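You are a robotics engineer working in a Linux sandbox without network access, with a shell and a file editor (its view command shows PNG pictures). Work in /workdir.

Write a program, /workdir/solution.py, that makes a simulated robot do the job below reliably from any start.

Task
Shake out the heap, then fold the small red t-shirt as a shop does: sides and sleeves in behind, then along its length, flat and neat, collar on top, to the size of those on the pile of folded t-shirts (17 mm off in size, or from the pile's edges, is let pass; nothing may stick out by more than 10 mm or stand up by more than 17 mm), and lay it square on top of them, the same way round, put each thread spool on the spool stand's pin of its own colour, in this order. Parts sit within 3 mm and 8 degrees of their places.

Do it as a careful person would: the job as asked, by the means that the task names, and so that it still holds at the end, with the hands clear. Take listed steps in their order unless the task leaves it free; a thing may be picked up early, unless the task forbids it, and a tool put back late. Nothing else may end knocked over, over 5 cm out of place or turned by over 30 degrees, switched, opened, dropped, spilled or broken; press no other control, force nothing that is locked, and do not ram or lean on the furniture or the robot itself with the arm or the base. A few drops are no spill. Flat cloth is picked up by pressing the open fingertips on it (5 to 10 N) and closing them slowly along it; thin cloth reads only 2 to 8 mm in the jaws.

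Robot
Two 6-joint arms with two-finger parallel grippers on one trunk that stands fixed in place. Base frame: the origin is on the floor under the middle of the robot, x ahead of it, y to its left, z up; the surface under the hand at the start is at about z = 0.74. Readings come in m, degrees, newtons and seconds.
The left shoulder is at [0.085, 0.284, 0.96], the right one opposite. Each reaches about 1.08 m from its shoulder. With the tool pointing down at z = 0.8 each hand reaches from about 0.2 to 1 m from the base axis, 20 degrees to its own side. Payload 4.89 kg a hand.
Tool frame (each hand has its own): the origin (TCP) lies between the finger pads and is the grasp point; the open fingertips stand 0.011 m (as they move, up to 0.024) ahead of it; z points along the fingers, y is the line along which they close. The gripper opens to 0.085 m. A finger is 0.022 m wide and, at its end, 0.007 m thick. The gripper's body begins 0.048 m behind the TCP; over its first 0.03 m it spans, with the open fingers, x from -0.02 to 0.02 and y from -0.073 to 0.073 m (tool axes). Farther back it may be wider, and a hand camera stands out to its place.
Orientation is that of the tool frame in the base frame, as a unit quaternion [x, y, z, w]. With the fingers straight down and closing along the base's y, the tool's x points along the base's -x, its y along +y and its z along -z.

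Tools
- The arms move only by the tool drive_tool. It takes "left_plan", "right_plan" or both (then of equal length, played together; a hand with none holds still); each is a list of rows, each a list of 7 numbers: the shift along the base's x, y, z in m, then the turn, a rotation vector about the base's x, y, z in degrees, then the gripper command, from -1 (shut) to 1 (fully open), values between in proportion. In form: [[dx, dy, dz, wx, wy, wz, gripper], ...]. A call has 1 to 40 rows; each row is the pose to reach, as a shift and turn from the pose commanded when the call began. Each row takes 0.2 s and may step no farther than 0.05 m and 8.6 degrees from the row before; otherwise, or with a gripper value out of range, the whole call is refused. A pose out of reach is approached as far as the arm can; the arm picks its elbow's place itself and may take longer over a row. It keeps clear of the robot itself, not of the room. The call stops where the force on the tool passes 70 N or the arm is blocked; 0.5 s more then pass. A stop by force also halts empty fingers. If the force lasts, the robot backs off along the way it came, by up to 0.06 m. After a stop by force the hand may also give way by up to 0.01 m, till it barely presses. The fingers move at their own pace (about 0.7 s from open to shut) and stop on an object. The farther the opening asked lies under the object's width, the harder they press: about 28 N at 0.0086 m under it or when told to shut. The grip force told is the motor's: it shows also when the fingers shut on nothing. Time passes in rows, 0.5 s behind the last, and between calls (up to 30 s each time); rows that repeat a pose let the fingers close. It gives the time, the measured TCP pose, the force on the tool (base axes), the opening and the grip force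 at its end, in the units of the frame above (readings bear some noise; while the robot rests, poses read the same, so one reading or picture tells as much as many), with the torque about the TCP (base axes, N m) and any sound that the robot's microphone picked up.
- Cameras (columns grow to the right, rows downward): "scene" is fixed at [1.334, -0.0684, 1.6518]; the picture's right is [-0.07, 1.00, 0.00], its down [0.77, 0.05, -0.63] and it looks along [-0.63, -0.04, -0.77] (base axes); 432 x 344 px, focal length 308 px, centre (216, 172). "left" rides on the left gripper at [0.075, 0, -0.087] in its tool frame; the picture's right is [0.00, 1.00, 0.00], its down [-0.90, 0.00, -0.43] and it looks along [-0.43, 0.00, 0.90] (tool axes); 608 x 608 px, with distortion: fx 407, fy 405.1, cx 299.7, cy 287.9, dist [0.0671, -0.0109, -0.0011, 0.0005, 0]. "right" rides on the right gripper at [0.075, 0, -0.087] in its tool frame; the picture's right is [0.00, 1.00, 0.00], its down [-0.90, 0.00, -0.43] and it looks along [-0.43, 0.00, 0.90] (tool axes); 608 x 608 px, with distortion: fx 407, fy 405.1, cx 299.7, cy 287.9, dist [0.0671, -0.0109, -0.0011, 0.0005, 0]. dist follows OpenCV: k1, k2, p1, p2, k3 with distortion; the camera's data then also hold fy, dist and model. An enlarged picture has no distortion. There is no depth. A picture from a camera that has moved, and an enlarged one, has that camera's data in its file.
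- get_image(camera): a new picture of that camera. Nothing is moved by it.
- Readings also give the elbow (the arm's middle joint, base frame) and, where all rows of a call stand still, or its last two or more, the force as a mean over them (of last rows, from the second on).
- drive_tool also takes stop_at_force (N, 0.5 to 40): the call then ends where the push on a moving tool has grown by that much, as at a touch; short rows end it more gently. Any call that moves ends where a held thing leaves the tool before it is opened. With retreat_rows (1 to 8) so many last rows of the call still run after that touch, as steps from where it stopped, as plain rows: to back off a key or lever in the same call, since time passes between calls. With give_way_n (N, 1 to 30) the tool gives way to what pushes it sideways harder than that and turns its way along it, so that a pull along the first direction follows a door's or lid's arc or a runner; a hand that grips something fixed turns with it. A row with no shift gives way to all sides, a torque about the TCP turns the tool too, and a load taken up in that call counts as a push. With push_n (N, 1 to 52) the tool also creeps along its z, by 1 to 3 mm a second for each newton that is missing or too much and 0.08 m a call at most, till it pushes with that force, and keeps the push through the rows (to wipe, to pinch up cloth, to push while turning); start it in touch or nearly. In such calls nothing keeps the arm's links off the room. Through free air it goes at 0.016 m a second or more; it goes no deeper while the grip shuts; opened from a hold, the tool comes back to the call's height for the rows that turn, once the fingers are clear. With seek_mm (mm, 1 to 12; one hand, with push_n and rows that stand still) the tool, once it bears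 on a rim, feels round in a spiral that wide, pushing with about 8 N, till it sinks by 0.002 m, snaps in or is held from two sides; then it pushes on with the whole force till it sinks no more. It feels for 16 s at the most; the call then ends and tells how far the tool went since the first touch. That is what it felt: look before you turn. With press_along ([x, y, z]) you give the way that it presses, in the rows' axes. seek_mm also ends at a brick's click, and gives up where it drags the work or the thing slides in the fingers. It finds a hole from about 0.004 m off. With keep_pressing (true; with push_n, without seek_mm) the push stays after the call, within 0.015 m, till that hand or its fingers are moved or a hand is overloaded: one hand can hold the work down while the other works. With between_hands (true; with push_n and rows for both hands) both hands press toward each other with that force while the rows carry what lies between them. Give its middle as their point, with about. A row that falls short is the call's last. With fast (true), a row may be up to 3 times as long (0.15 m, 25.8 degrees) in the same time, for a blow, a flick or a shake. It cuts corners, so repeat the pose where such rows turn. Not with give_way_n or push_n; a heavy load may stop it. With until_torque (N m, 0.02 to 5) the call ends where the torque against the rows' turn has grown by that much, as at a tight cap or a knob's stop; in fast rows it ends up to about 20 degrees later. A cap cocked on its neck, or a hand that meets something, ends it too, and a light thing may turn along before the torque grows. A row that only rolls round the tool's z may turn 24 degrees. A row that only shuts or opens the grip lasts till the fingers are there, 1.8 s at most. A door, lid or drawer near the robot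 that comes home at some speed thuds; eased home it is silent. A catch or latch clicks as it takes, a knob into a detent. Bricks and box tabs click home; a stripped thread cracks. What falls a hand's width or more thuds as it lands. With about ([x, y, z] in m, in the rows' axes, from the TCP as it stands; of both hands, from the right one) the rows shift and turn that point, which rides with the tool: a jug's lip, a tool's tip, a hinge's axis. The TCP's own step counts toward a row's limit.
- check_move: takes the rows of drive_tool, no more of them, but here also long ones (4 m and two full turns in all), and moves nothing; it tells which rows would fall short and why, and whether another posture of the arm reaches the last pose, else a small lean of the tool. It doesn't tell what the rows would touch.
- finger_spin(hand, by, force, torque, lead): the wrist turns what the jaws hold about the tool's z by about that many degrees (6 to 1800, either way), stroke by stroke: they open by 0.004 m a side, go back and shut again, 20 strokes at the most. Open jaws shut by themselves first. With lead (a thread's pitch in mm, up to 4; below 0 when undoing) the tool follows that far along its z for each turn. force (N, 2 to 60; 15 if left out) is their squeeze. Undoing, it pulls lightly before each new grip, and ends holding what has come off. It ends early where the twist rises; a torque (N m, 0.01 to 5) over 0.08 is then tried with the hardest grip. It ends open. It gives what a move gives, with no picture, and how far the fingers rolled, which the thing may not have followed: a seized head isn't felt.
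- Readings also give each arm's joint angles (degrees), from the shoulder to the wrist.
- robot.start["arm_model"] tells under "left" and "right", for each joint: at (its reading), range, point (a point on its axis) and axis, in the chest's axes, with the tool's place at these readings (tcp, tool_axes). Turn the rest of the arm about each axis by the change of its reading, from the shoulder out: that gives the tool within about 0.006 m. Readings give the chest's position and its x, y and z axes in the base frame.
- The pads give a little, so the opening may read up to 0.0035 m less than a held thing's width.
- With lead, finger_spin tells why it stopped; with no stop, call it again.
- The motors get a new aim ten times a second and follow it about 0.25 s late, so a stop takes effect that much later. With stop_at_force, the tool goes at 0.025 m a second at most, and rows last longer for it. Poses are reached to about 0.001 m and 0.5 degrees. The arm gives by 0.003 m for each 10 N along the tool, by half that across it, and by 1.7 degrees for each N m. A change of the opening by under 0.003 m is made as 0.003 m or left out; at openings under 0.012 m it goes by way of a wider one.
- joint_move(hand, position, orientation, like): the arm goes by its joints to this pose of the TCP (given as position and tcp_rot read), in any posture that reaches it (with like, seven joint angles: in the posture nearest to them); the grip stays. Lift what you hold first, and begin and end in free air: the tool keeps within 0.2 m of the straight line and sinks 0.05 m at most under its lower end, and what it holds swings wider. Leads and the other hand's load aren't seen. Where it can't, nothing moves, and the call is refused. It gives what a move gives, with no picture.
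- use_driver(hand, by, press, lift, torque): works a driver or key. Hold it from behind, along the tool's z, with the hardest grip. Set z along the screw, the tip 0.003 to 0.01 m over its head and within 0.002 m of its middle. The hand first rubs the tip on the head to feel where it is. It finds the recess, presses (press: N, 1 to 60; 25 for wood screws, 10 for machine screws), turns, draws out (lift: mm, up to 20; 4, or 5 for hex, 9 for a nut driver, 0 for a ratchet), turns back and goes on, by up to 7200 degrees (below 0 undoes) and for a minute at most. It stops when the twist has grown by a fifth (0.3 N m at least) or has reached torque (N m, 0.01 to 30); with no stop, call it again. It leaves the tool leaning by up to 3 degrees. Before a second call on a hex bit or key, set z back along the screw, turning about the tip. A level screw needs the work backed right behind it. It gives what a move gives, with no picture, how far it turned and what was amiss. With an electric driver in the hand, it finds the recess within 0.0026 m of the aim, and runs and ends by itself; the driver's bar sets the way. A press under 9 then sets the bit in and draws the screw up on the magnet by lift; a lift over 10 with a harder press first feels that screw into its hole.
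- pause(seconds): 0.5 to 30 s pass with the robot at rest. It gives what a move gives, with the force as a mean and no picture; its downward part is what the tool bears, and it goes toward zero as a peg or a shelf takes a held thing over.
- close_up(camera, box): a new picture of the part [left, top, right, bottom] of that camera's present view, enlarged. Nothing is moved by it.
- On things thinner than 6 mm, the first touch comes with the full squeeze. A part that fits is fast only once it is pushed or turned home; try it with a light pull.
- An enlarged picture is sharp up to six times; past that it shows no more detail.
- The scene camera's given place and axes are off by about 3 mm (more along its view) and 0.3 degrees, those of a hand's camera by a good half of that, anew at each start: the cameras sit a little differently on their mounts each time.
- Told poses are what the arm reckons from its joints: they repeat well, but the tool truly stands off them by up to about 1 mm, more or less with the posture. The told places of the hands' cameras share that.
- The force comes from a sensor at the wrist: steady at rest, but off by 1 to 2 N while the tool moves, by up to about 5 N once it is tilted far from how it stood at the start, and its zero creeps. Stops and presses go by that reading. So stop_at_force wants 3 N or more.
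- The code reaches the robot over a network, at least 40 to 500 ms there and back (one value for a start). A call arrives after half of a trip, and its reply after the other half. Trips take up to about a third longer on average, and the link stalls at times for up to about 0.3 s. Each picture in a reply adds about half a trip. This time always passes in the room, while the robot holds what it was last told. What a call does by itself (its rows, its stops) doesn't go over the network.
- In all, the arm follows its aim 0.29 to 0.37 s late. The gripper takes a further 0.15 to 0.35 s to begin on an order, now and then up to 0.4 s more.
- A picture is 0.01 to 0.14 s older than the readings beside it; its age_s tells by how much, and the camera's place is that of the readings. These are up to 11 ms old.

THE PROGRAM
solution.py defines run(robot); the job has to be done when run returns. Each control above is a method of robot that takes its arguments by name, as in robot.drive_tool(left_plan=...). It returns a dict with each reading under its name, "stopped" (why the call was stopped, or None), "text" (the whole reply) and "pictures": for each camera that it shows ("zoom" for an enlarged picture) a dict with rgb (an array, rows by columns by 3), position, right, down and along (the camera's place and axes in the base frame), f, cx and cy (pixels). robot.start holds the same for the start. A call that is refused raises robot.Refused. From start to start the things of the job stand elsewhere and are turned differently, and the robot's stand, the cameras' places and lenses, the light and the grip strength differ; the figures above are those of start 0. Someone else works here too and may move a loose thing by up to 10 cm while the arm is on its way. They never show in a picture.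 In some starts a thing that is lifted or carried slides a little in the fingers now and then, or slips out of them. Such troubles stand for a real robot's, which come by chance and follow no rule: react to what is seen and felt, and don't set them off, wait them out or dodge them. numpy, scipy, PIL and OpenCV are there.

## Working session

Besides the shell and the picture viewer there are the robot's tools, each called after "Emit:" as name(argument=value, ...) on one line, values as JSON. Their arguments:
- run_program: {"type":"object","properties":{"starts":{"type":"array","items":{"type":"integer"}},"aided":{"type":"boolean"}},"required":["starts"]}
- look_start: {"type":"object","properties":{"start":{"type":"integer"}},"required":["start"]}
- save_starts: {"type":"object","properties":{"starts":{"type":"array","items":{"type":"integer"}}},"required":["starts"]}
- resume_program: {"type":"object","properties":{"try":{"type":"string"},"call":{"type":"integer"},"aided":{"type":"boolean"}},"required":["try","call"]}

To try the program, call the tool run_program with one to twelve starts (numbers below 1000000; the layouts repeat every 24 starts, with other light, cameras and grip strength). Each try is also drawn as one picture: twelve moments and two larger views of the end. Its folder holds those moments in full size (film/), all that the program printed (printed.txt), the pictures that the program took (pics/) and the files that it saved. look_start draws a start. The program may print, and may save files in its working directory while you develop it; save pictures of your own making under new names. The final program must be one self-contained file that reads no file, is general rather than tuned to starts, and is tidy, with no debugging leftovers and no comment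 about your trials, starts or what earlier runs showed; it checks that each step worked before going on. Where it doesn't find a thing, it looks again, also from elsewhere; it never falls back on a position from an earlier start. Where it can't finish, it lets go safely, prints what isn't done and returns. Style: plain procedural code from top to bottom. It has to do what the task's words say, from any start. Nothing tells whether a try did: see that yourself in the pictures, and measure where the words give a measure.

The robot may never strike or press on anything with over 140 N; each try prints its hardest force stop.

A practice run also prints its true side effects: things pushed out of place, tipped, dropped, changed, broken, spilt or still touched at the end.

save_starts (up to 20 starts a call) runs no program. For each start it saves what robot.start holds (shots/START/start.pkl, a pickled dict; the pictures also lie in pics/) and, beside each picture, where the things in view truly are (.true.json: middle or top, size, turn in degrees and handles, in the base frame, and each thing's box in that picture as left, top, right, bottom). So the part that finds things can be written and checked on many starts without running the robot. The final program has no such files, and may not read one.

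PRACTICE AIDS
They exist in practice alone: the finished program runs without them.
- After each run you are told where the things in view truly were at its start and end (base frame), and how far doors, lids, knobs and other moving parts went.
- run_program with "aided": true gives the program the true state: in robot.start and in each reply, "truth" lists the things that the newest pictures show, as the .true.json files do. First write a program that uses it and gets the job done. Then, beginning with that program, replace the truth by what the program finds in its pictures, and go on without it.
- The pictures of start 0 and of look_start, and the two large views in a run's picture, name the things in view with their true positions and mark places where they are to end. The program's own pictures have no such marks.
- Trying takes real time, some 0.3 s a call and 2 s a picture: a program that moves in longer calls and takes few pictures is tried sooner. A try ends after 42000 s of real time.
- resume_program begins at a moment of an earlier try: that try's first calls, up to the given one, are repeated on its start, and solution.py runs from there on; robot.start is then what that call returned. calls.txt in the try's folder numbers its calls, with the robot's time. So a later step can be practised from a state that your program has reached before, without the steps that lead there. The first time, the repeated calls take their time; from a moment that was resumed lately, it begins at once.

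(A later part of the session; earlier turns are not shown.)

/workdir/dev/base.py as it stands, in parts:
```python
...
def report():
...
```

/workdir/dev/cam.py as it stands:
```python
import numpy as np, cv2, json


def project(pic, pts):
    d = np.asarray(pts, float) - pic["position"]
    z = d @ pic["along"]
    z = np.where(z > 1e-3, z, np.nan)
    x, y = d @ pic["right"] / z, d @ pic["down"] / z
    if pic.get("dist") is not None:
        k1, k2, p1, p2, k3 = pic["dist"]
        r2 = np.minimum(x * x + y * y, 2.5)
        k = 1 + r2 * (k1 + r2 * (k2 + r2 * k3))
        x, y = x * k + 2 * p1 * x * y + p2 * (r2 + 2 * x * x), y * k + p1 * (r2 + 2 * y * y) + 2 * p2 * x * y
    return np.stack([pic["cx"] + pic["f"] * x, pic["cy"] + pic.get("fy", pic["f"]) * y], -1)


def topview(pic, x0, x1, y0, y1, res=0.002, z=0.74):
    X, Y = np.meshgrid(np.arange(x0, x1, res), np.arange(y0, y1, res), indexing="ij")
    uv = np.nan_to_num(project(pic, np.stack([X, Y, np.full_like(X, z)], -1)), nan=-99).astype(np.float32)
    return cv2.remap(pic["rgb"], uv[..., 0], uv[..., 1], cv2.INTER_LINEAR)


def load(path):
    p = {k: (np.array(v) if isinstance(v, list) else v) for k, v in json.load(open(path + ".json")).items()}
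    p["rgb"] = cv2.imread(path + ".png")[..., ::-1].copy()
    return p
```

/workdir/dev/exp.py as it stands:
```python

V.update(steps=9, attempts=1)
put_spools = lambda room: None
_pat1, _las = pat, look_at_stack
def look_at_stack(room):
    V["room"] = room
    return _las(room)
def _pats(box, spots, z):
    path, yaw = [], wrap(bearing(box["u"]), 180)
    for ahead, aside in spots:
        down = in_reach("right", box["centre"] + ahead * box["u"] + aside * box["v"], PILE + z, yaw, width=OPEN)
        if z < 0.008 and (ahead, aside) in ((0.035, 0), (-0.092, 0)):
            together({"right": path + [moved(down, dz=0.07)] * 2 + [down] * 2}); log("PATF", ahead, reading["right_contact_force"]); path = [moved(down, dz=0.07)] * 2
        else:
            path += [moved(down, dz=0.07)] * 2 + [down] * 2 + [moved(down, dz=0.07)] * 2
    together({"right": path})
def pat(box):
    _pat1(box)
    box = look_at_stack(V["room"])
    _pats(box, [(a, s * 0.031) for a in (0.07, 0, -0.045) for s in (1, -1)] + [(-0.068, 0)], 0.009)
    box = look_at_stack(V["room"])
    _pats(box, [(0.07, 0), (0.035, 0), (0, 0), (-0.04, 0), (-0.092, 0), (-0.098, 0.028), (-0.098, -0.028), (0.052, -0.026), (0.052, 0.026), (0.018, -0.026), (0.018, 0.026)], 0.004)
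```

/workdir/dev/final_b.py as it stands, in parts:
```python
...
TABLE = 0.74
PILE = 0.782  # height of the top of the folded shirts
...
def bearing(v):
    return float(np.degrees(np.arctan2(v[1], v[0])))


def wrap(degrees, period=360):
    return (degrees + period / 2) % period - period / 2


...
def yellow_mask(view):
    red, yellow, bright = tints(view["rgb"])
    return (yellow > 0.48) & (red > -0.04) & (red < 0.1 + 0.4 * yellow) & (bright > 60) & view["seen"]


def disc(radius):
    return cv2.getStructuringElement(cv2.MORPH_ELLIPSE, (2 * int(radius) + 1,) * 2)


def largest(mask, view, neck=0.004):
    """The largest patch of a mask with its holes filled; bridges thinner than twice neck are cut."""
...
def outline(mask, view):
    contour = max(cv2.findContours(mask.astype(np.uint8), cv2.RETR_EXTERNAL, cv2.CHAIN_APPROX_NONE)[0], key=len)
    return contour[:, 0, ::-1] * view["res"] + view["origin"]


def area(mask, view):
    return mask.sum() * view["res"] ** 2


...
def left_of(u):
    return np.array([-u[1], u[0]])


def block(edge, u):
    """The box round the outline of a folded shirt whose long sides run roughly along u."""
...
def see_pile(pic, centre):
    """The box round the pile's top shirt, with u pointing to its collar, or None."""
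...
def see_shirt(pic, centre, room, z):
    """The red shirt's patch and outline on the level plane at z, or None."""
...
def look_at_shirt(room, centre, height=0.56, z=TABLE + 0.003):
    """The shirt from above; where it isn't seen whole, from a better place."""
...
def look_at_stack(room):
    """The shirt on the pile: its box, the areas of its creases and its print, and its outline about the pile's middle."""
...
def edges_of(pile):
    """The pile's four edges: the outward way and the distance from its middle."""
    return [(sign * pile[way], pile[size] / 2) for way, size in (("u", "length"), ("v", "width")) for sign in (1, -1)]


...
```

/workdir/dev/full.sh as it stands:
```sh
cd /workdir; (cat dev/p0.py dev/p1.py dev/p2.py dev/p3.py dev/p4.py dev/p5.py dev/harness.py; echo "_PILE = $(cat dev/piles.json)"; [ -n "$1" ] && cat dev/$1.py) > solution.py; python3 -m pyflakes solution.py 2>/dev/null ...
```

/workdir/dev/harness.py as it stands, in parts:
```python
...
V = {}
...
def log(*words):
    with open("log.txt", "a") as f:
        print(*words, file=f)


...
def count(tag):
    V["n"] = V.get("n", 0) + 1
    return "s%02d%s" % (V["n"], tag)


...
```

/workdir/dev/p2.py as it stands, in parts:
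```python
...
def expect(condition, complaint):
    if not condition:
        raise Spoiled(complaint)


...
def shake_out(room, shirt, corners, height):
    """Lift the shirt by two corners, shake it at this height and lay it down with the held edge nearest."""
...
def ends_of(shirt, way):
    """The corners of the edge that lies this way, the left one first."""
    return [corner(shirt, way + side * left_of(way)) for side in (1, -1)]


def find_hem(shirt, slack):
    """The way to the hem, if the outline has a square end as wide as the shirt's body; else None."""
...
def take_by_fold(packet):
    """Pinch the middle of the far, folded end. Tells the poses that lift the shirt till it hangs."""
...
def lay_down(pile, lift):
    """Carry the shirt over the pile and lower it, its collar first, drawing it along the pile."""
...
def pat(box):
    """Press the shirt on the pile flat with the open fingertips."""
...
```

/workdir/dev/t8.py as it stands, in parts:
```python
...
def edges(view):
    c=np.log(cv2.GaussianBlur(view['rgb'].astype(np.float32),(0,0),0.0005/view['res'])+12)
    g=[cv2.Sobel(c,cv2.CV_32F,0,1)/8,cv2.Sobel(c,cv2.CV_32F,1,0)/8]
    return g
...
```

View /workdir/view/j.png

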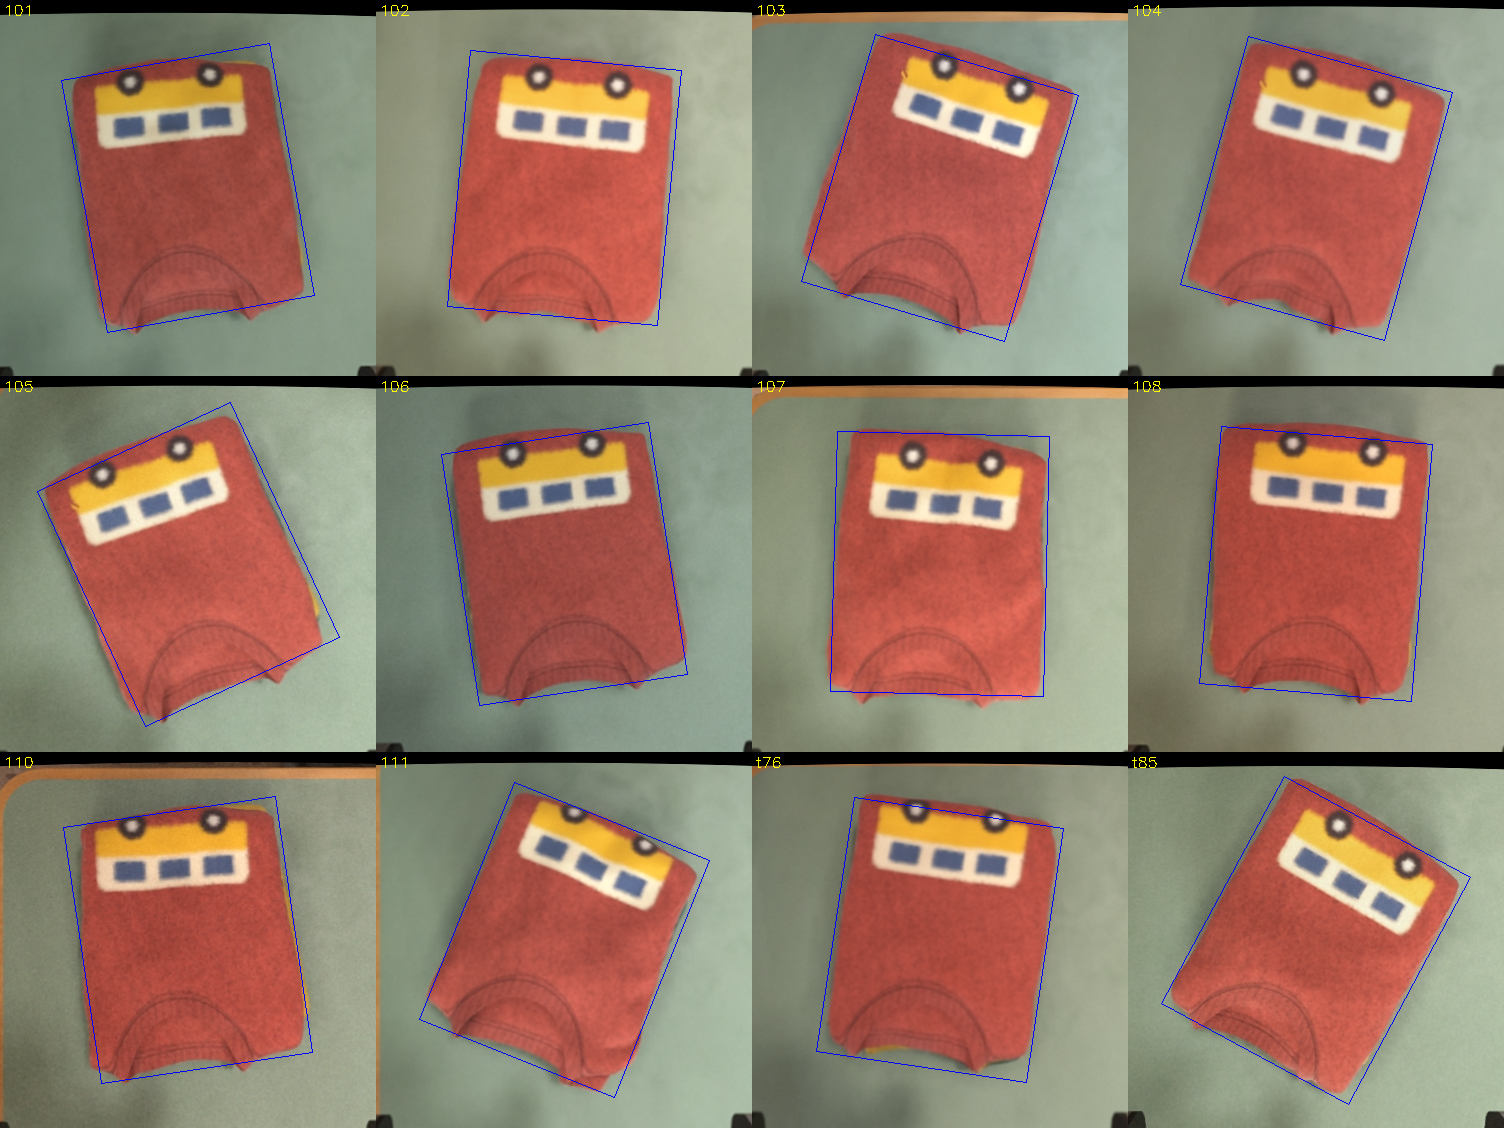

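```bash
cd /workdir && cp dev/p2.py dev/old9_p2.py && grep -n "laying it on the pile" dev/p2.py && sed -n '/laying it on the pile/,$p' dev/p2.py && sed -n '/^def open_up/,/^# ---.*folding/p' dev/p2.py && cat dev/p5.py && cat dev/grid.py dev/seq.py
```

```text
450:# ---------------------------------------------------------------- laying it on the pile
# ---------------------------------------------------------------- laying it on the pile

def take_by_fold(packet):
    """Pinch the middle of the far, folded end. Tells the poses that lift the shirt till it hangs."""
    box = block(packet["edge"], np.array([-1.0, 0.0]))
    u, v = box["u"], box["v"]
    a, b = (packet["points"] - box["centre"]) @ u, (packet["points"] - box["centre"]) @ v
    spot = box["centre"] + (np.percentile(a, 0.5) + 0.015) * u + b.mean() * v
    yaw = wrap(bearing(u), 180) - 90
    grip = in_reach("right", spot, TABLE + 0.006, yaw, 22 * u, 0.055)
    grip[2] += 0.0275 * np.sin(np.radians(abs(grip[4:6] @ u))) - 0.003 - 0.011 * np.sin(np.radians(np.hypot(*grip[4:6])))
    pinch({"right": grip}, box["centre"])
    return [in_reach("right", spot + 0.05 * u, TABLE + 0.12, yaw, 15 * u), in_reach("right", spot + 0.12 * u, PILE + 0.26, yaw)]


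def lay_down(pile, lift):
    """Carry the shirt over the pile and lower it, its collar first, drawing it along the pile."""
    u = pile["u"]
    way = [(0.27, 0.26, 0), (0.27, 0.215, 6), (0.22, 0.195, 12), (0.17, 0.16, 18), (0.125, 0.12, 23), (0.08, 0.075, 29),
           (0.04, 0.04, 35), (0.015, 0.022, 35), (0, 0.016, 35)]
    path = [in_reach("right", pile["centre"] + (ahead - 0.092) * u + 0.018 * ahead * pile["v"], PILE + height,
                     wrap(bearing(u), 180) - 90, lean * u) for ahead, height, lean in way]
    carry({"right": lift + [path[0]] * 4})  # it stops swinging meanwhile
    peek(count("hanging"), (*tips("right")[:2], 0.92), 0.2)
    carry({"right": path[1:]})
    p = aim["right"]
    together({"right": [moved(p, width=0.03), moved(p, *-0.035 * u, 0.006, 0.03), moved(p, *-0.05 * u, 0.08, 0.03)]})


def look_at_stack(room):
    """The shirt on the pile: its box, the areas of its creases and its print, and its outline about the pile's middle."""
    pile = room["stack"]
    shirt = look_at_shirt(room, pile["centre"], 0.44, PILE + 0.014)
    ahead = (shirt["xy"] - pile["centre"]) @ pile["u"]
    red, hull = red_mask(shirt), np.zeros(shirt["mask"].shape, np.uint8)
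    cv2.fillConvexPoly(hull, cv2.convexHull(cv2.findNonZero(shirt["mask"].astype(np.uint8))), 1)
    shade = cv2.morphologyEx(np.log(tints(shirt["rgb"])[2]), cv2.MORPH_BLACKHAT, disc(5))
    chest = (cv2.erode((red & shirt["mask"]).astype(np.uint8), disc(6)) > 0) & (np.abs(ahead) < 0.048)
    stack = block(shirt["edge"], pile["u"])
    stack.update(edge=outline(hull, shirt) - pile["centre"], creases=area(chest & (shade > 0.15), shirt),
                 print=area((cv2.erode(hull, disc(10)) > 0) & ~red & (ahead < 0), shirt))
    report(room, shirt, stack)
    return stack


def edges_of(pile):
    """The pile's four edges: the outward way and the distance from its middle."""
    return [(sign * pile[way], pile[size] / 2) for way, size in (("u", "length"), ("v", "width")) for sign in (1, -1)]


def expect_stacked(pile, stack, slack):
    """See that the shirt lies on the pile face up, smooth, of its size and square, with so much more slack than is asked."""
    expect(stack["print"] > 0.003 and stack["creases"] < 0.00007 + 0.01 * slack, "the shirt does not lie smoothly")
    swell = np.array([0.006, 0.004, 0.002, 0.002])  # the raised rim seems to lie farther out, the collar's tips most
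    misfit = [stack["length"] - pile["length"] - swell[:2].sum(), stack["width"] - pile["width"] - swell[2:].sum()]
    expect(np.abs(misfit).max() < 0.016 + slack, "the shirt has not the pile's size")
    overhangs = [(stack["edge"] @ way).max() - reach for way, reach in edges_of(pile)] - swell
    expect(-0.016 - slack < overhangs.min() and overhangs.max() < 0.009 + slack, "the shirt lies off the pile's edges")


def pat(box):
    """Press the shirt on the pile flat with the open fingertips."""
    levels = (0.07, 0.035, 0, -0.042, -0.093)
    spots = [(ahead, 0) for ahead in levels] + [(ahead, aside) for ahead in levels[::-1] for aside in (0.031, -0.031)]
    path, yaw = [], wrap(bearing(box["u"]), 180)
    for ahead, aside in spots:
        down = in_reach("right", box["centre"] + ahead * box["u"] + aside * box["v"], PILE + 0.006, yaw, width=OPEN)
        path += [moved(down, dz=0.07)] * 2 + [down] * 2 + [moved(down, dz=0.07)] * 2
    together({"right": path})


def nudge(pile, stack):
    """Push in the edge that overhangs the pile most, with the sides of the fingertips. Tells whether one did."""
    overhangs = []
    for way, reach in edges_of(pile):
        for ahead in (-0.045, 0.02) if reach < pile["length"] / 2 else (0.0,):
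            out = stack["edge"][stack["edge"] @ pile["u"] * ahead >= 0] @ way
            overhangs.append((out.max() - reach, -out.min() - reach, pile["centre"] + ahead * pile["u"] + reach * way, way))
    over, opposite, spot, way = max(overhangs, key=lambda o: o[0] if o[0] - o[1] > 0.008 else -1)
    if over < 0.007 or over - opposite <= 0.008:
        return False
    log("PUSH", np.round([over, opposite], 4), round(bearing(way) - bearing(pile["u"])))
    at = lambda out, z: in_reach("right", spot + (out + 0.011) * way, PILE + z, wrap(bearing(way), 180), width=OPEN)
    clear, home = over + 0.012, min(0.0, (over + opposite) / 2) - 0.005
    together({"right": [at(clear, 0.07), at(clear, 0.07), at(clear, -0.01)]})
    together({"right": [at(0.004, -0.008), at(home, -0.001), at(home, -0.001), at(clear, 0.0), at(clear, 0.03)]}, 0.008)
    return True


def stack_up(room, packet):
    """Lay the folded shirt on the pile, face up, pat it flat and push it square."""
    look_at_pile(room)
    pile = room["stack"]
    lay_down(pile, take_by_fold(look_at_shirt(room, packet["points"].mean(0), 0.42, TABLE + 0.012)))
    stack = look_at_stack(room)
    expect(stack["print"] > 0.002, "the shirt did not come to lie on the pile")
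    pat(stack)
    stack = look_at_stack(room)
    expect_stacked(pile, stack, 0.006)  # a longer push would take the pile along
    for _ in range(4):
        if not nudge(pile, stack):
            break
        stack = look_at_stack(room)
    peek(count("end"), (*pile["centre"], 0.79), 0.2)
    expect_stacked(pile, stack, 0.0)
    expect(abs(wrap(bearing(stack["u"]) - bearing(pile["u"]))) < 7, "the shirt does not lie square on the pile")


def do_shirt(room):
    """Shake the shirt out, fold it and stack it. If it doesn't come out well, begin again."""
    shirt = look_at_shirt(room, room["heap"], 0.40)
    for _ in range(V.get("attempts", 6)):
        try:
            return stack_up(room, fold_up(room, spread(room, shirt)))
        except Spoiled as why:
            log("SPOILED", why)
            complaint = str(why)
            set_down(room)
            shirt = look_at_shirt(room, room["collar"] + [0.2, 0])
    raise Stuck(complaint)
def open_up(room, shirt, done):
    """One step from however the shirt lies towards lying flat. Tells how it then lies, and what was done."""
    if on_pile(room, shirt["points"], -0.02).mean() > 0.2:
        return take_off_pile(room), "hung"
    last, face_up = done[-1], shirt["print"] is not None
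    clear = dict(shirt, edge=shirt["edge"][~on_pile(room, shirt["edge"], 0.025)])
    if last == "heaped" or (last != "dragged" and shirt["points"][:, 1].mean() < room["right"] + 0.05):
        return drag_out(room, clear), "dragged"
    hem = find_hem(shirt, 0.019 if done[-3:] != ["hung"] * 3 else 0.023)
    if hem is not None and last != "laid" and (-hem[0] if face_up else hem[0]) > -0.35:
        return lay_flat(room, shirt, dict(zip(HANDS, ends_of(clear, hem)[::-1 if face_up else 1]))), "laid"
    if last == "laid" and not face_up:  # by the sleeves, so that the hem falls free
        corners = [corner(clear, [-0.35, side]) for side in (1, -1)]
    elif hem is not None:  # by one side, to turn it round
        corners = ends_of(clear, left_of(hem))
    else:
        corners = far_tips(clear) if last == "dragged" else loose_corners(clear, len(done))
    return shake_out(room, shirt, corners, 0.35 if last == "dragged" else 0.45), "hung"


def free_sleeves(room, shirt, aside):
    """Lift the shoulders, this far from the middle, till the sleeves hang free, and lay them down again."""
    shape = measure(shirt)
    u, v, edge = shape["u"], shape["v"], shirt["edge"] - shape["collar"]
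    spots = {}
    for hand in HANDS:
        shoulder = edge[np.abs(edge @ v - aside * SIDE[hand]) < 0.004]
        spots[hand] = shape["collar"] + shoulder[(shoulder @ u).argmin()] + 0.009 * u
    grips = {hand: reaching(hand, spots[hand], TABLE + 0.001, bearing(u) - 90 * SIDE[hand], 0.03) for hand in HANDS}
    pinch(grips, shirt["points"].mean(0), 0.1)
    taut = np.clip(room["near"] + 0.002 - shape["collar"][0], -0.008, 0.002)  # the collar stays on the table
    up = [(0.04, 0.06, 0), (0.12, 0.15, 0), (0.21, 0.2, 0), (0.19, 0.17, 0)]
    down = [(0.15, 0.135, 0), (0.11, 0.095, 4), (0.07, 0.06, 18), (0.03, 0.03, 32), (taut, 0.012, 36)]
    carry({hand: [in_reach(hand, spots[hand] + ahead * u + 0.003 * SIDE[hand] * v, TABLE + height, grips[hand][3], lean * u)
                  for ahead, height, lean in up + down] for hand in HANDS})
    wipe_off(-u)
    return look_at_shirt(room, shape["collar"] + 0.18 * u)


def sleeves_out(room, shirt):
    """Whether both sleeves lie at their full length, as far as the pile lets them."""
    shape = measure(shirt)
    return all(span > 0.222 or on_pile(room, shape["cuff"][hand], 0.025) for hand, span in zip(HANDS, sleeve_spans(shape)))


def spread(room, shirt):
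    """Shake the shirt out till it lies flat on its face, with its sleeves out."""
    done = ["heaped" if shirt["area"] < 0.07 else "laid" if shirt["area"] < 0.128 else "hung"]
    for _ in range(V.get("steps", 40)):
        relapses = sum(before == "freed" != after for before, after in zip(done, done[1:]))
        aside = (0.151, 0.135, 0.162, 0.118)[relapses % 4]  # where one hold has tucked the collar under, take another
        try:
            shirt, step = (free_sleeves(room, shirt, aside), "freed") if lies_flat(shirt) else open_up(room, shirt, done)
        except Spoiled:
            log("SPOILED in spread", __import__("sys").exc_info()[1])
            set_down(room)
            shirt, step = look_at_shirt(room, room["collar"] + [0.2, 0]), "heaped"
        done.append(step)
        keep(count(step), shirt)
        if step == "freed" and lies_flat(shirt) and (sleeves_out(room, shirt) or done[-3:] == ["freed"] * 3):
            log("STEPS", done)
            return shirt
    log("STEPS", done)
    raise Stuck("the shirt could not be spread out")


# ---------------------------------------------------------------- folding


# ---------------------------------------------------------------- the job

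def give_up(room):
    """Put down whatever the hands still hold."""
    if aim["left"][6] == 0 and (holds() or holds(SPOOL_LENGTH)):
        spot = (room["collar"][0] + 0.1, room["left"] - 0.15)
        move({"left": tips_at(spot, CARRY)}, 0.03)
        touch_down(tips_at(spot, TABLE + 0.001))
        release(0.05)
    set_down(room)


def run(the_robot):
    global robot
    robot = the_robot
    robot = Spy(robot)
    for memory in (aim, base, camera_shift):
        memory.clear()
    note(robot.start)
    for hand in HANDS:
        aim[hand] = measured(hand)
        base[hand] = np.array(reading["chest position"]) + [0.06, 0.42 * SIDE[hand], 0]
    to_do, room = ["the red shirt folded on the pile", "the spools on their pins"], None
    try:
        room = survey()
        log("room", room)
        do_shirt(room)
        to_do.pop(0)
        move(room["rest"])
        put_spools(room)
        print("Done.")
    except (Stuck, robot.Refused) as why:
        print("Not done: %s (%s)." % (", ".join(to_do), why))
        if room:
            give_up(room)
import sys,glob,cv2,numpy as np,re
# grid.py run tag cols size [crop]
run,tags,cols,size=sys.argv[1],sys.argv[2].split(','),int(sys.argv[3]),int(sys.argv[4])
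crop=float(sys.argv[5]) if len(sys.argv)>5 else 1
only=sys.argv[6].split(',') if len(sys.argv)>6 else None
ims=[]
for d in sorted([x for r in run.split(',') for x in glob.glob(f'runs/{r}_*')],key=lambda d:(int(re.findall(r'\d+',d)[-1]),d)):
    s=re.findall(r'\d+',d)[-1]
    if only and s not in only: continue
    for t in tags:
        fs=sorted(glob.glob(f'{d}/k_{t}.png')) or [None]
        for f in fs:
            c=np.zeros((size,size,3),np.uint8); hh=1
            if f:
                im=cv2.imread(f); h,w=im.shape[:2]
                if h==w and crop<1: m=int(h*(1-crop)/2); im=im[m:h-m,m:w-m]; h,w=im.shape[:2]
                k=size/max(h,w); im=cv2.resize(im,(int(w*k),int(h*k)),interpolation=cv2.INTER_AREA); c[:im.shape[0],:im.shape[1]]=im; hh=im.shape[0]
            cv2.putText(c,s+' '+(f.split('k_')[-1][:-4] if f else t),(3,15),0,0.5,(0,255,255),1); ims.append((c,hh))
while len(ims)%cols: ims.append((np.zeros((size,size,3),np.uint8),1))
cv2.imwrite('view/m.png',np.vstack([np.hstack([x[0][:max(y[1] for y in ims[i:i+cols])] for x in ims[i:i+cols]]) for i in range(0,len(ims),cols)]))
import sys,glob; sys.path[:0]=['/workdir/dev','/workdir']; sys.dont_write_bytecode=True
import numpy as np, cv2, solution as S
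from cam import load
rows=[]; n=int(sys.argv[2])
for s in sys.argv[3:]:
    fs=[f[:-4] for f in sorted(glob.glob('/workdir/runs/%s_start%s/pics/*_right.png'%(sys.argv[1],s)))][-n:]
    ims=[]
    for f in fs:
        p=load(f); h=p['position'][2]-0.74
        c=p['position'][:2]+p['along'][:2]/-p['along'][2]*h-[0.21*h-0.03*(h>0.5),0]
        im=cv2.resize(S.top_view(p,c,0.28,0.745,0.001)['rgb'],(215,215),interpolation=cv2.INTER_AREA); cv2.putText(im,s+' '+f[-9:-6],(3,15),0,0.45,(255,255,0),1); ims.append(im[...,::-1])
    rows.append(np.hstack(ims))
cv2.imwrite('/workdir/view/q.png',np.vstack(rows))
```

```bash
cd /workdir && cat > dev/t31.py <<'P'
import sys,glob; sys.path[:0]=['/workdir/dev','/workdir']; sys.dont_write_bytecode=True
import numpy as np, cv2, final_b as S
from cam import load
for run in sys.argv[1:]:
  for d in sorted(glob.glob('/workdir/runs/%s_*'%run)):
    fs=[f[:-4] for f in sorted(glob.glob(d+'/pics/*_right.png'))]
    last=load(fs[-1]); c=last['position'][:2]+last['along'][:2]/-last['along'][2]*(last['position'][2]-0.79)-[0.09,0]
    room=dict(near=c[0]-0.35,low=[0,-2])
    sh=S.see_shirt(last,c,room,S.PILE+0.014); c=sh['points'].mean(0)
    looks=[]
    for f in fs[::-1]:
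        p=load(f)
        if np.linalg.norm(p['position']-last['position'])<0.05:
            pile=S.see_pile(p,c)
            if pile and pile['whole']: break
            looks.append(p)
    first=None
    for f in fs:
        p=load(f)
        if abs(p['position'][2]-last['position'][2])<0.005:
            first=S.see_pile(p,c)
            if first: break
    out=[]
    for p in looks[::-1]:
        sh=S.see_shirt(p,c,room,S.PILE+0.014)
        both=S.largest(S.yellow_mask(sh)|sh['mask'],sh,0.006)
        e=S.outline(both,sh)
        S.look_at_shirt=lambda *a:sh
        st=S.look_at_stack(dict(stack=pile))
        out.append('%s t%.0f bare%s'%([round(((st['edge']@w).max()-r)*1e3) for w,r in S.edges_of(pile)],S.wrap(S.bearing(st['u'])-S.bearing(pile['u'])),round(float(cv2.distanceTransform((~sh['mask']).astype(np.uint8),cv2.DIST_L2,3)[both].max()))))
    print(d[-3:],'moved',np.round((first['centre']-pile['centre'])*1e3),' | '.join(out).replace(', ',','))
P
python3 dev/t31.py 026 028
```

```text
112 moved [-0. -0.] [-2,1,4,-1] t4 bare0 | [1,4,4,-1] t5 bare0
113 moved [0. 0.] [6,4,10,-6] t4 bare0 | [13,3,11,-5] t3 bare0 | [5,7,11,-5] t3 bare0 | [5,6,6,-4] t2 bare0
114 moved [1. 1.] [5,8,-4,3] t-2 bare0 | [8,6,-3,1] t-1 bare0
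115 moved [-0.  1.] [12,8,4,-4] t-0 bare0 | [15,2,6,-3] t1 bare0 | [3,7,7,-3] t2 bare0
116 moved [ 0. -0.] [10,10,16,-1] t4 bare16 | [12,10,13,1] t4 bare0 | [12,9,8,2] t3 bare0
117 moved [1. 0.] [1,2,-1,-8] t-1 bare0 | [4,5,3,-11] t-1 bare0
118 moved [-1. -0.] [4,11,8,0] t3 bare0 | [10,7,8,-1] t4 bare0 | [9,7,6,-2] t3 bare0
119 moved [-0.  0.] [-1,16,7,-7] t10 bare0 | [2,14,7,-7] t11 bare0 | [4,10,7,-7] t11 bare0 | [4,9,4,-6] t8 bare0
120 moved [-0.  0.] [5,7,4,-2] t-1 bare0 | [9,5,4,-3] t-0 bare0
121 moved [-0. -0.] [2,10,-7,10] t-3 bare0 | [5,11,-6,11] t-3 bare0 | [3,11,-2,5] t-1 bare0
122 moved [-0. -0.] [4,11,-4,3] t-1 bare0 | [6,12,-4,3] t-1 bare0
123 moved [ 0. -1.] [2,5,-5,2] t2 bare0 | [-1,6,-5,3] t1 bare0
101 moved [ 0. -0.] [7,5,-1,0] t1 bare0 | [9,5,-3,4] t-0 bare0
102 moved [ 0. -1.] [6,5,-3,4] t-1 bare0 | [9,3,-1,2] t-1 bare0
103 moved [0. 0.] [1,11,5,9] t1 bare0 | [3,10,5,8] t1 bare0
104 moved [0. 0.] [2,7,-2,-2] t0 bare0 | [6,6,0,-1] t1 bare0
105 moved [ 0. -0.] [11,7,-4,6] t-1 bare0 | [13,7,-3,7] t-2 bare0
106 moved [ 0. -0.] [2,10,1,-2] t-0 bare0 | [4,10,4,-3] t0 bare0
107 moved [-0. -0.] [8,4,-3,6] t-3 bare0 | [10,4,-1,5] t-1 bare0
108 moved [-0.  0.] [2,11,-1,1] t1 bare0 | [5,11,-2,2] t1 bare0
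110 moved [1. 0.] [12,0,-5,13] t-0 bare0 | [12,-1,-5,13] t-1 bare0 | [10,0,-2,8] t1 bare0 | [6,4,-1,8] t1 bare0 | [6,4,-2,8] t1 bare0 | [6,4,-2,7] t1 bare0
111 moved [0. 0.] [4,-1,-1,-2] t0 bare0 | [5,-2,3,3] t1 bare0
t76 moved [ 1. -0.] [-2,10,-1,-4] t3 bare0 | [-3,9,-1,-3] t2 bare0 | [-1,7,-1,-2] t2 bare0
t85 moved [ 2. 31.] [9,5,-3,3] t-2 bare0 | [13,2,-1,1] t-1 bare0 | [5,7,-3,0] t-0 bare0
```

```bash
cd /workdir && ls runs/028_start85 && cat runs/028_start85/printed.txt | head; python3 - <<'P'
import re
s=open('dev/t31.py').read()
s=s.replace("""        both=S.largest(S.yellow_mask(sh)|sh['mask'],sh,0.006)
        e=S.outline(both,sh)
""","""        dist=cv2.distanceTransform((~sh['mask']).astype(np.uint8),cv2.DIST_L2,3); Y=S.yellow_mask(sh)
""")
s=re.sub(r"out.append\(.*\n","out.append(str([int((Y&(dist>a)&(dist<b)).sum()) for a,b in((2,6),(6,12),(12,17),(17,25))]))\n",s)
open('dev/t32.py','w').write(s)
P
python3 dev/t32.py 026 028; python3 - <<'P'
import cv2,glob,numpy as np
fs=sorted(glob.glob('/workdir/runs/028_start85/pics/*_right.png'))
ims=[cv2.resize(cv2.imread(f),(300,300)) for f in fs[1:5]+fs[-5:-4]]
cv2.imwrite('/workdir/view/a85.png',np.hstack(ims))
P
```

```text
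calls.txt
film
film.png
pics
printed.txt
solution.py
Done.
112 moved [-0. -0.] [703,802,376,359] | [634,763,339,445]
113 moved [0. 0.] [176,0,0,0] | [5,0,0,0] | [9,0,0,0] | [70,0,0,0]
114 moved [1. 1.] [46,0,0,0] | [26,0,0,0]
115 moved [-0.  1.] [536,705,588,816] | [186,52,0,0] | [221,78,0,0]
116 moved [ 0. -0.] [253,166,38,0] | [159,22,0,0] | [208,58,0,0]
117 moved [1. 0.] [629,438,275,448] | [714,584,313,582]
118 moved [-1. -0.] [533,733,610,798] | [191,25,0,0] | [263,56,0,0]
119 moved [-0.  0.] [910,1144,771,1060] | [740,896,627,922] | [572,555,260,379] | [637,652,302,381]
120 moved [-0.  0.] [0,0,0,0] | [0,0,0,0]
121 moved [-0. -0.] [257,2,0,0] | [0,0,0,0] | [122,0,0,0]
122 moved [-0. -0.] [173,45,0,0] | [113,5,0,0]
123 moved [ 0. -1.] [548,306,211,338] | [413,260,201,338]
101 moved [ 0. -0.] [486,713,593,797] | [481,726,599,790]
102 moved [ 0. -1.] [0,0,0,0] | [0,0,0,0]
103 moved [0. 0.] [0,0,0,0] | [0,0,0,0]
104 moved [0. 0.] [6,0,0,0] | [0,0,0,0]
105 moved [ 0. -0.] [21,0,0,0] | [33,0,0,0]
106 moved [ 0. -0.] [476,707,581,765] | [478,713,597,800]
107 moved [-0. -0.] [0,0,0,0] | [0,0,0,0]
108 moved [-0.  0.] [1,0,0,0] | [2,0,0,0]
110 moved [1. 0.] [277,409,305,519] | [494,733,615,840] | [655,737,625,836] | [678,742,624,838] | [685,744,626,828] | [687,741,626,827]
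111 moved [0. 0.] [160,288,232,319] | [154,278,223,311]
t76 moved [ 1. -0.] [584,734,599,808] | [305,410,293,543] | [338,416,291,528]
t85 moved [ 2. 31.] [0,0,0,0] | [0,0,0,0] | [0,0,0,0]
```

View /workdir/view/a85.png

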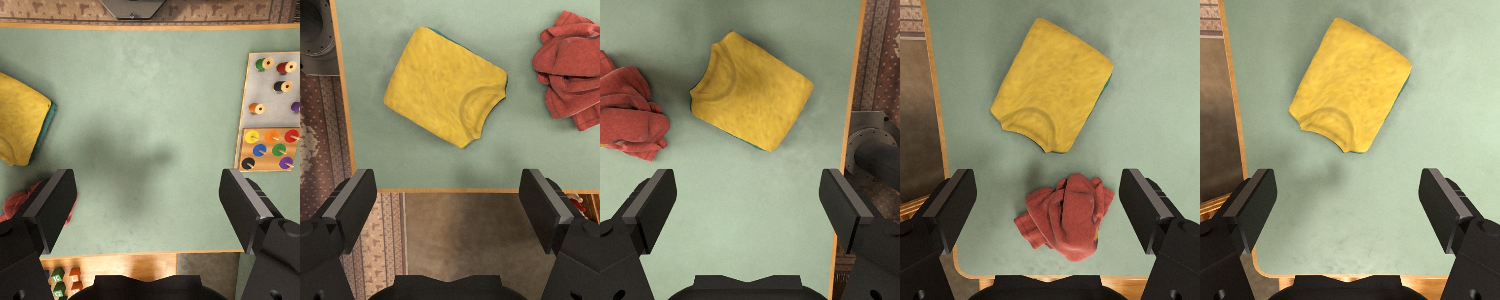

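```bash
cd /workdir && python3 - <<'P'
s=open('dev/p2.py').read()
def rep(a,b):
    global s
    assert s.count(a)==1,a
    s=s.replace(a,b)
rep('''def take_by_fold(packet):
    """Pinch the middle of the far, folded end. Tells the poses that lift the shirt till it hangs."""
    box = block(packet["edge"], np.array([-1.0, 0.0]))
''','''def take_by_fold(packet, to_collar, ground):
    """Pinch the middle of the folded end. Tells the poses that lift the shirt till it hangs."""
    box = block(packet["edge"], to_collar)
''')
rep('spot, TABLE + 0.006, yaw, 22 * u, 0.055)','spot, ground + 0.006, yaw, 22 * u, 0.055)')
rep('spot + 0.05 * u, TABLE + 0.12, yaw, 15 * u)','spot + 0.05 * u, ground + 0.12, yaw, 15 * u)')
rep('''    """The shirt on the pile: its box, the areas of its creases and its print, and its outline about the pile's middle."""
''','''    """The shirt on the pile: its box, turn and outline about the pile's middle, and areas of creases, print and bare pile."""
''')
rep('''    stack = block(shirt["edge"], pile["u"])
    stack.update(edge=outline(hull, shirt) - pile["centre"], creases=area(chest & (shade > 0.15), shirt),
                 print=area((cv2.erode(hull, disc(10)) > 0) & ~red & (ahead < 0), shirt))
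    report(room, shirt, stack)
''','''    beside = (cv2.dilate(hull, disc(30)) > hull) & np.all(shirt["xy"] > room["low"] + 0.01, -1)
    stack = block(shirt["edge"], pile["u"])
    stack.update(shirt=shirt, turn=wrap(bearing(stack["u"]) - bearing(pile["u"])), edge=outline(hull, shirt) - pile["centre"],
                 creases=area(chest & (shade > 0.15), shirt),
                 print=area((cv2.erode(hull, disc(10)) > 0) & ~red & (ahead < 0), shirt),
                 bare=area(largest(beside & yellow_mask(shirt), shirt, 0.008), shirt))
    report(room, shirt, stack)
    log("BARE", stack["bare"])
    expect(stack["print"] > 0.002, "the shirt did not come to lie on the pile")
''')
rep('''def expect_stacked(pile, stack, slack):''','''def overhangs(pile, stack):
    """How far the shirt passes each of the pile's edges."""
    swell = [0.006, 0.004, 0.002, 0.002]  # the raised rim seems to lie farther out, the collar's tips most
    return np.array([(stack["edge"] @ way).max() - reach for way, reach in edges_of(pile)]) - swell


def expect_stacked(pile, stack, slack):''')
rep('''    swell = np.array([0.006, 0.004, 0.002, 0.002])  # the raised rim seems to lie farther out, the collar's tips most
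    misfit = [stack["length"] - pile["length"] - swell[:2].sum(), stack["width"] - pile["width"] - swell[2:].sum()]
    expect(np.abs(misfit).max() < 0.016 + slack, "the shirt has not the pile's size")
    overhangs = [(stack["edge"] @ way).max() - reach for way, reach in edges_of(pile)] - swell
    expect(-0.016 - slack < overhangs.min() and overhangs.max() < 0.009 + slack, "the shirt lies off the pile's edges")
''','''    over = overhangs(pile, stack)
    expect(max(abs(over[:2].sum()), abs(over[2:].sum())) < 0.016 + slack, "the shirt has not the pile's size")
    expect(-0.016 - slack < over.min() and over.max() < 0.009 + slack and not stack["bare"], "the shirt lies off the pile's edges")
''')
rep('''    overhangs = []
''','''    pushes = []
''')
rep('overhangs.append((out','pushes.append((out')
rep('= max(overhangs, key','= max(pushes, key')
rep('''    lay_down(pile, take_by_fold(look_at_shirt(room, packet["points"].mean(0), 0.42, TABLE + 0.012)))
    stack = look_at_stack(room)
    expect(stack["print"] > 0.002, "the shirt did not come to lie on the pile")
    pat(stack)
''','''    packet = look_at_shirt(room, packet["points"].mean(0), 0.42, TABLE + 0.012)
    lay_down(pile, take_by_fold(packet, np.array([-1.0, 0.0]), TABLE))
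    stack = look_at_stack(room)
    for _ in range(2):  # what lies too far off for a push is laid down again
        if abs(stack["turn"]) < V.get("turn", 6) and overhangs(pile, stack).max() < 0.01:
            break
        lay_down(pile, take_by_fold(stack["shirt"], pile["u"], PILE))
        stack = look_at_stack(room)
    pat(stack)
''')
rep('''expect(abs(wrap(bearing(stack["u"]) - bearing(pile["u"]))) < 7,''','''expect(abs(stack["turn"]) < 7,''')
rep('V.get("steps", 40)','V.get("steps", 80)')
rep('''    hem = find_hem(shirt, 0.019 if done[-3:] != ["hung"] * 3 else 0.023)
''','''    hem = find_hem(shirt, 0.025 if last == "turned" else 0.023 if done[-3:] == ["hung"] * 3 else 0.019)
''')
rep('''        corners = ends_of(clear, left_of(hem))
''','''        return shake_out(room, shirt, ends_of(clear, left_of(hem)), 0.45), "turned"
''')
open('dev/p2.py','w').write(s)
open('dev/exp.py','w').write('''
V.update(steps=9, attempts=1, turn=-1)
put_spools = lambda room: None
''')
P
sh dev/full.sh exp && python3 dev/fake2.py 9 2>&1 | tail -8
```

```text
Done.
9 ok 233.7 []
```

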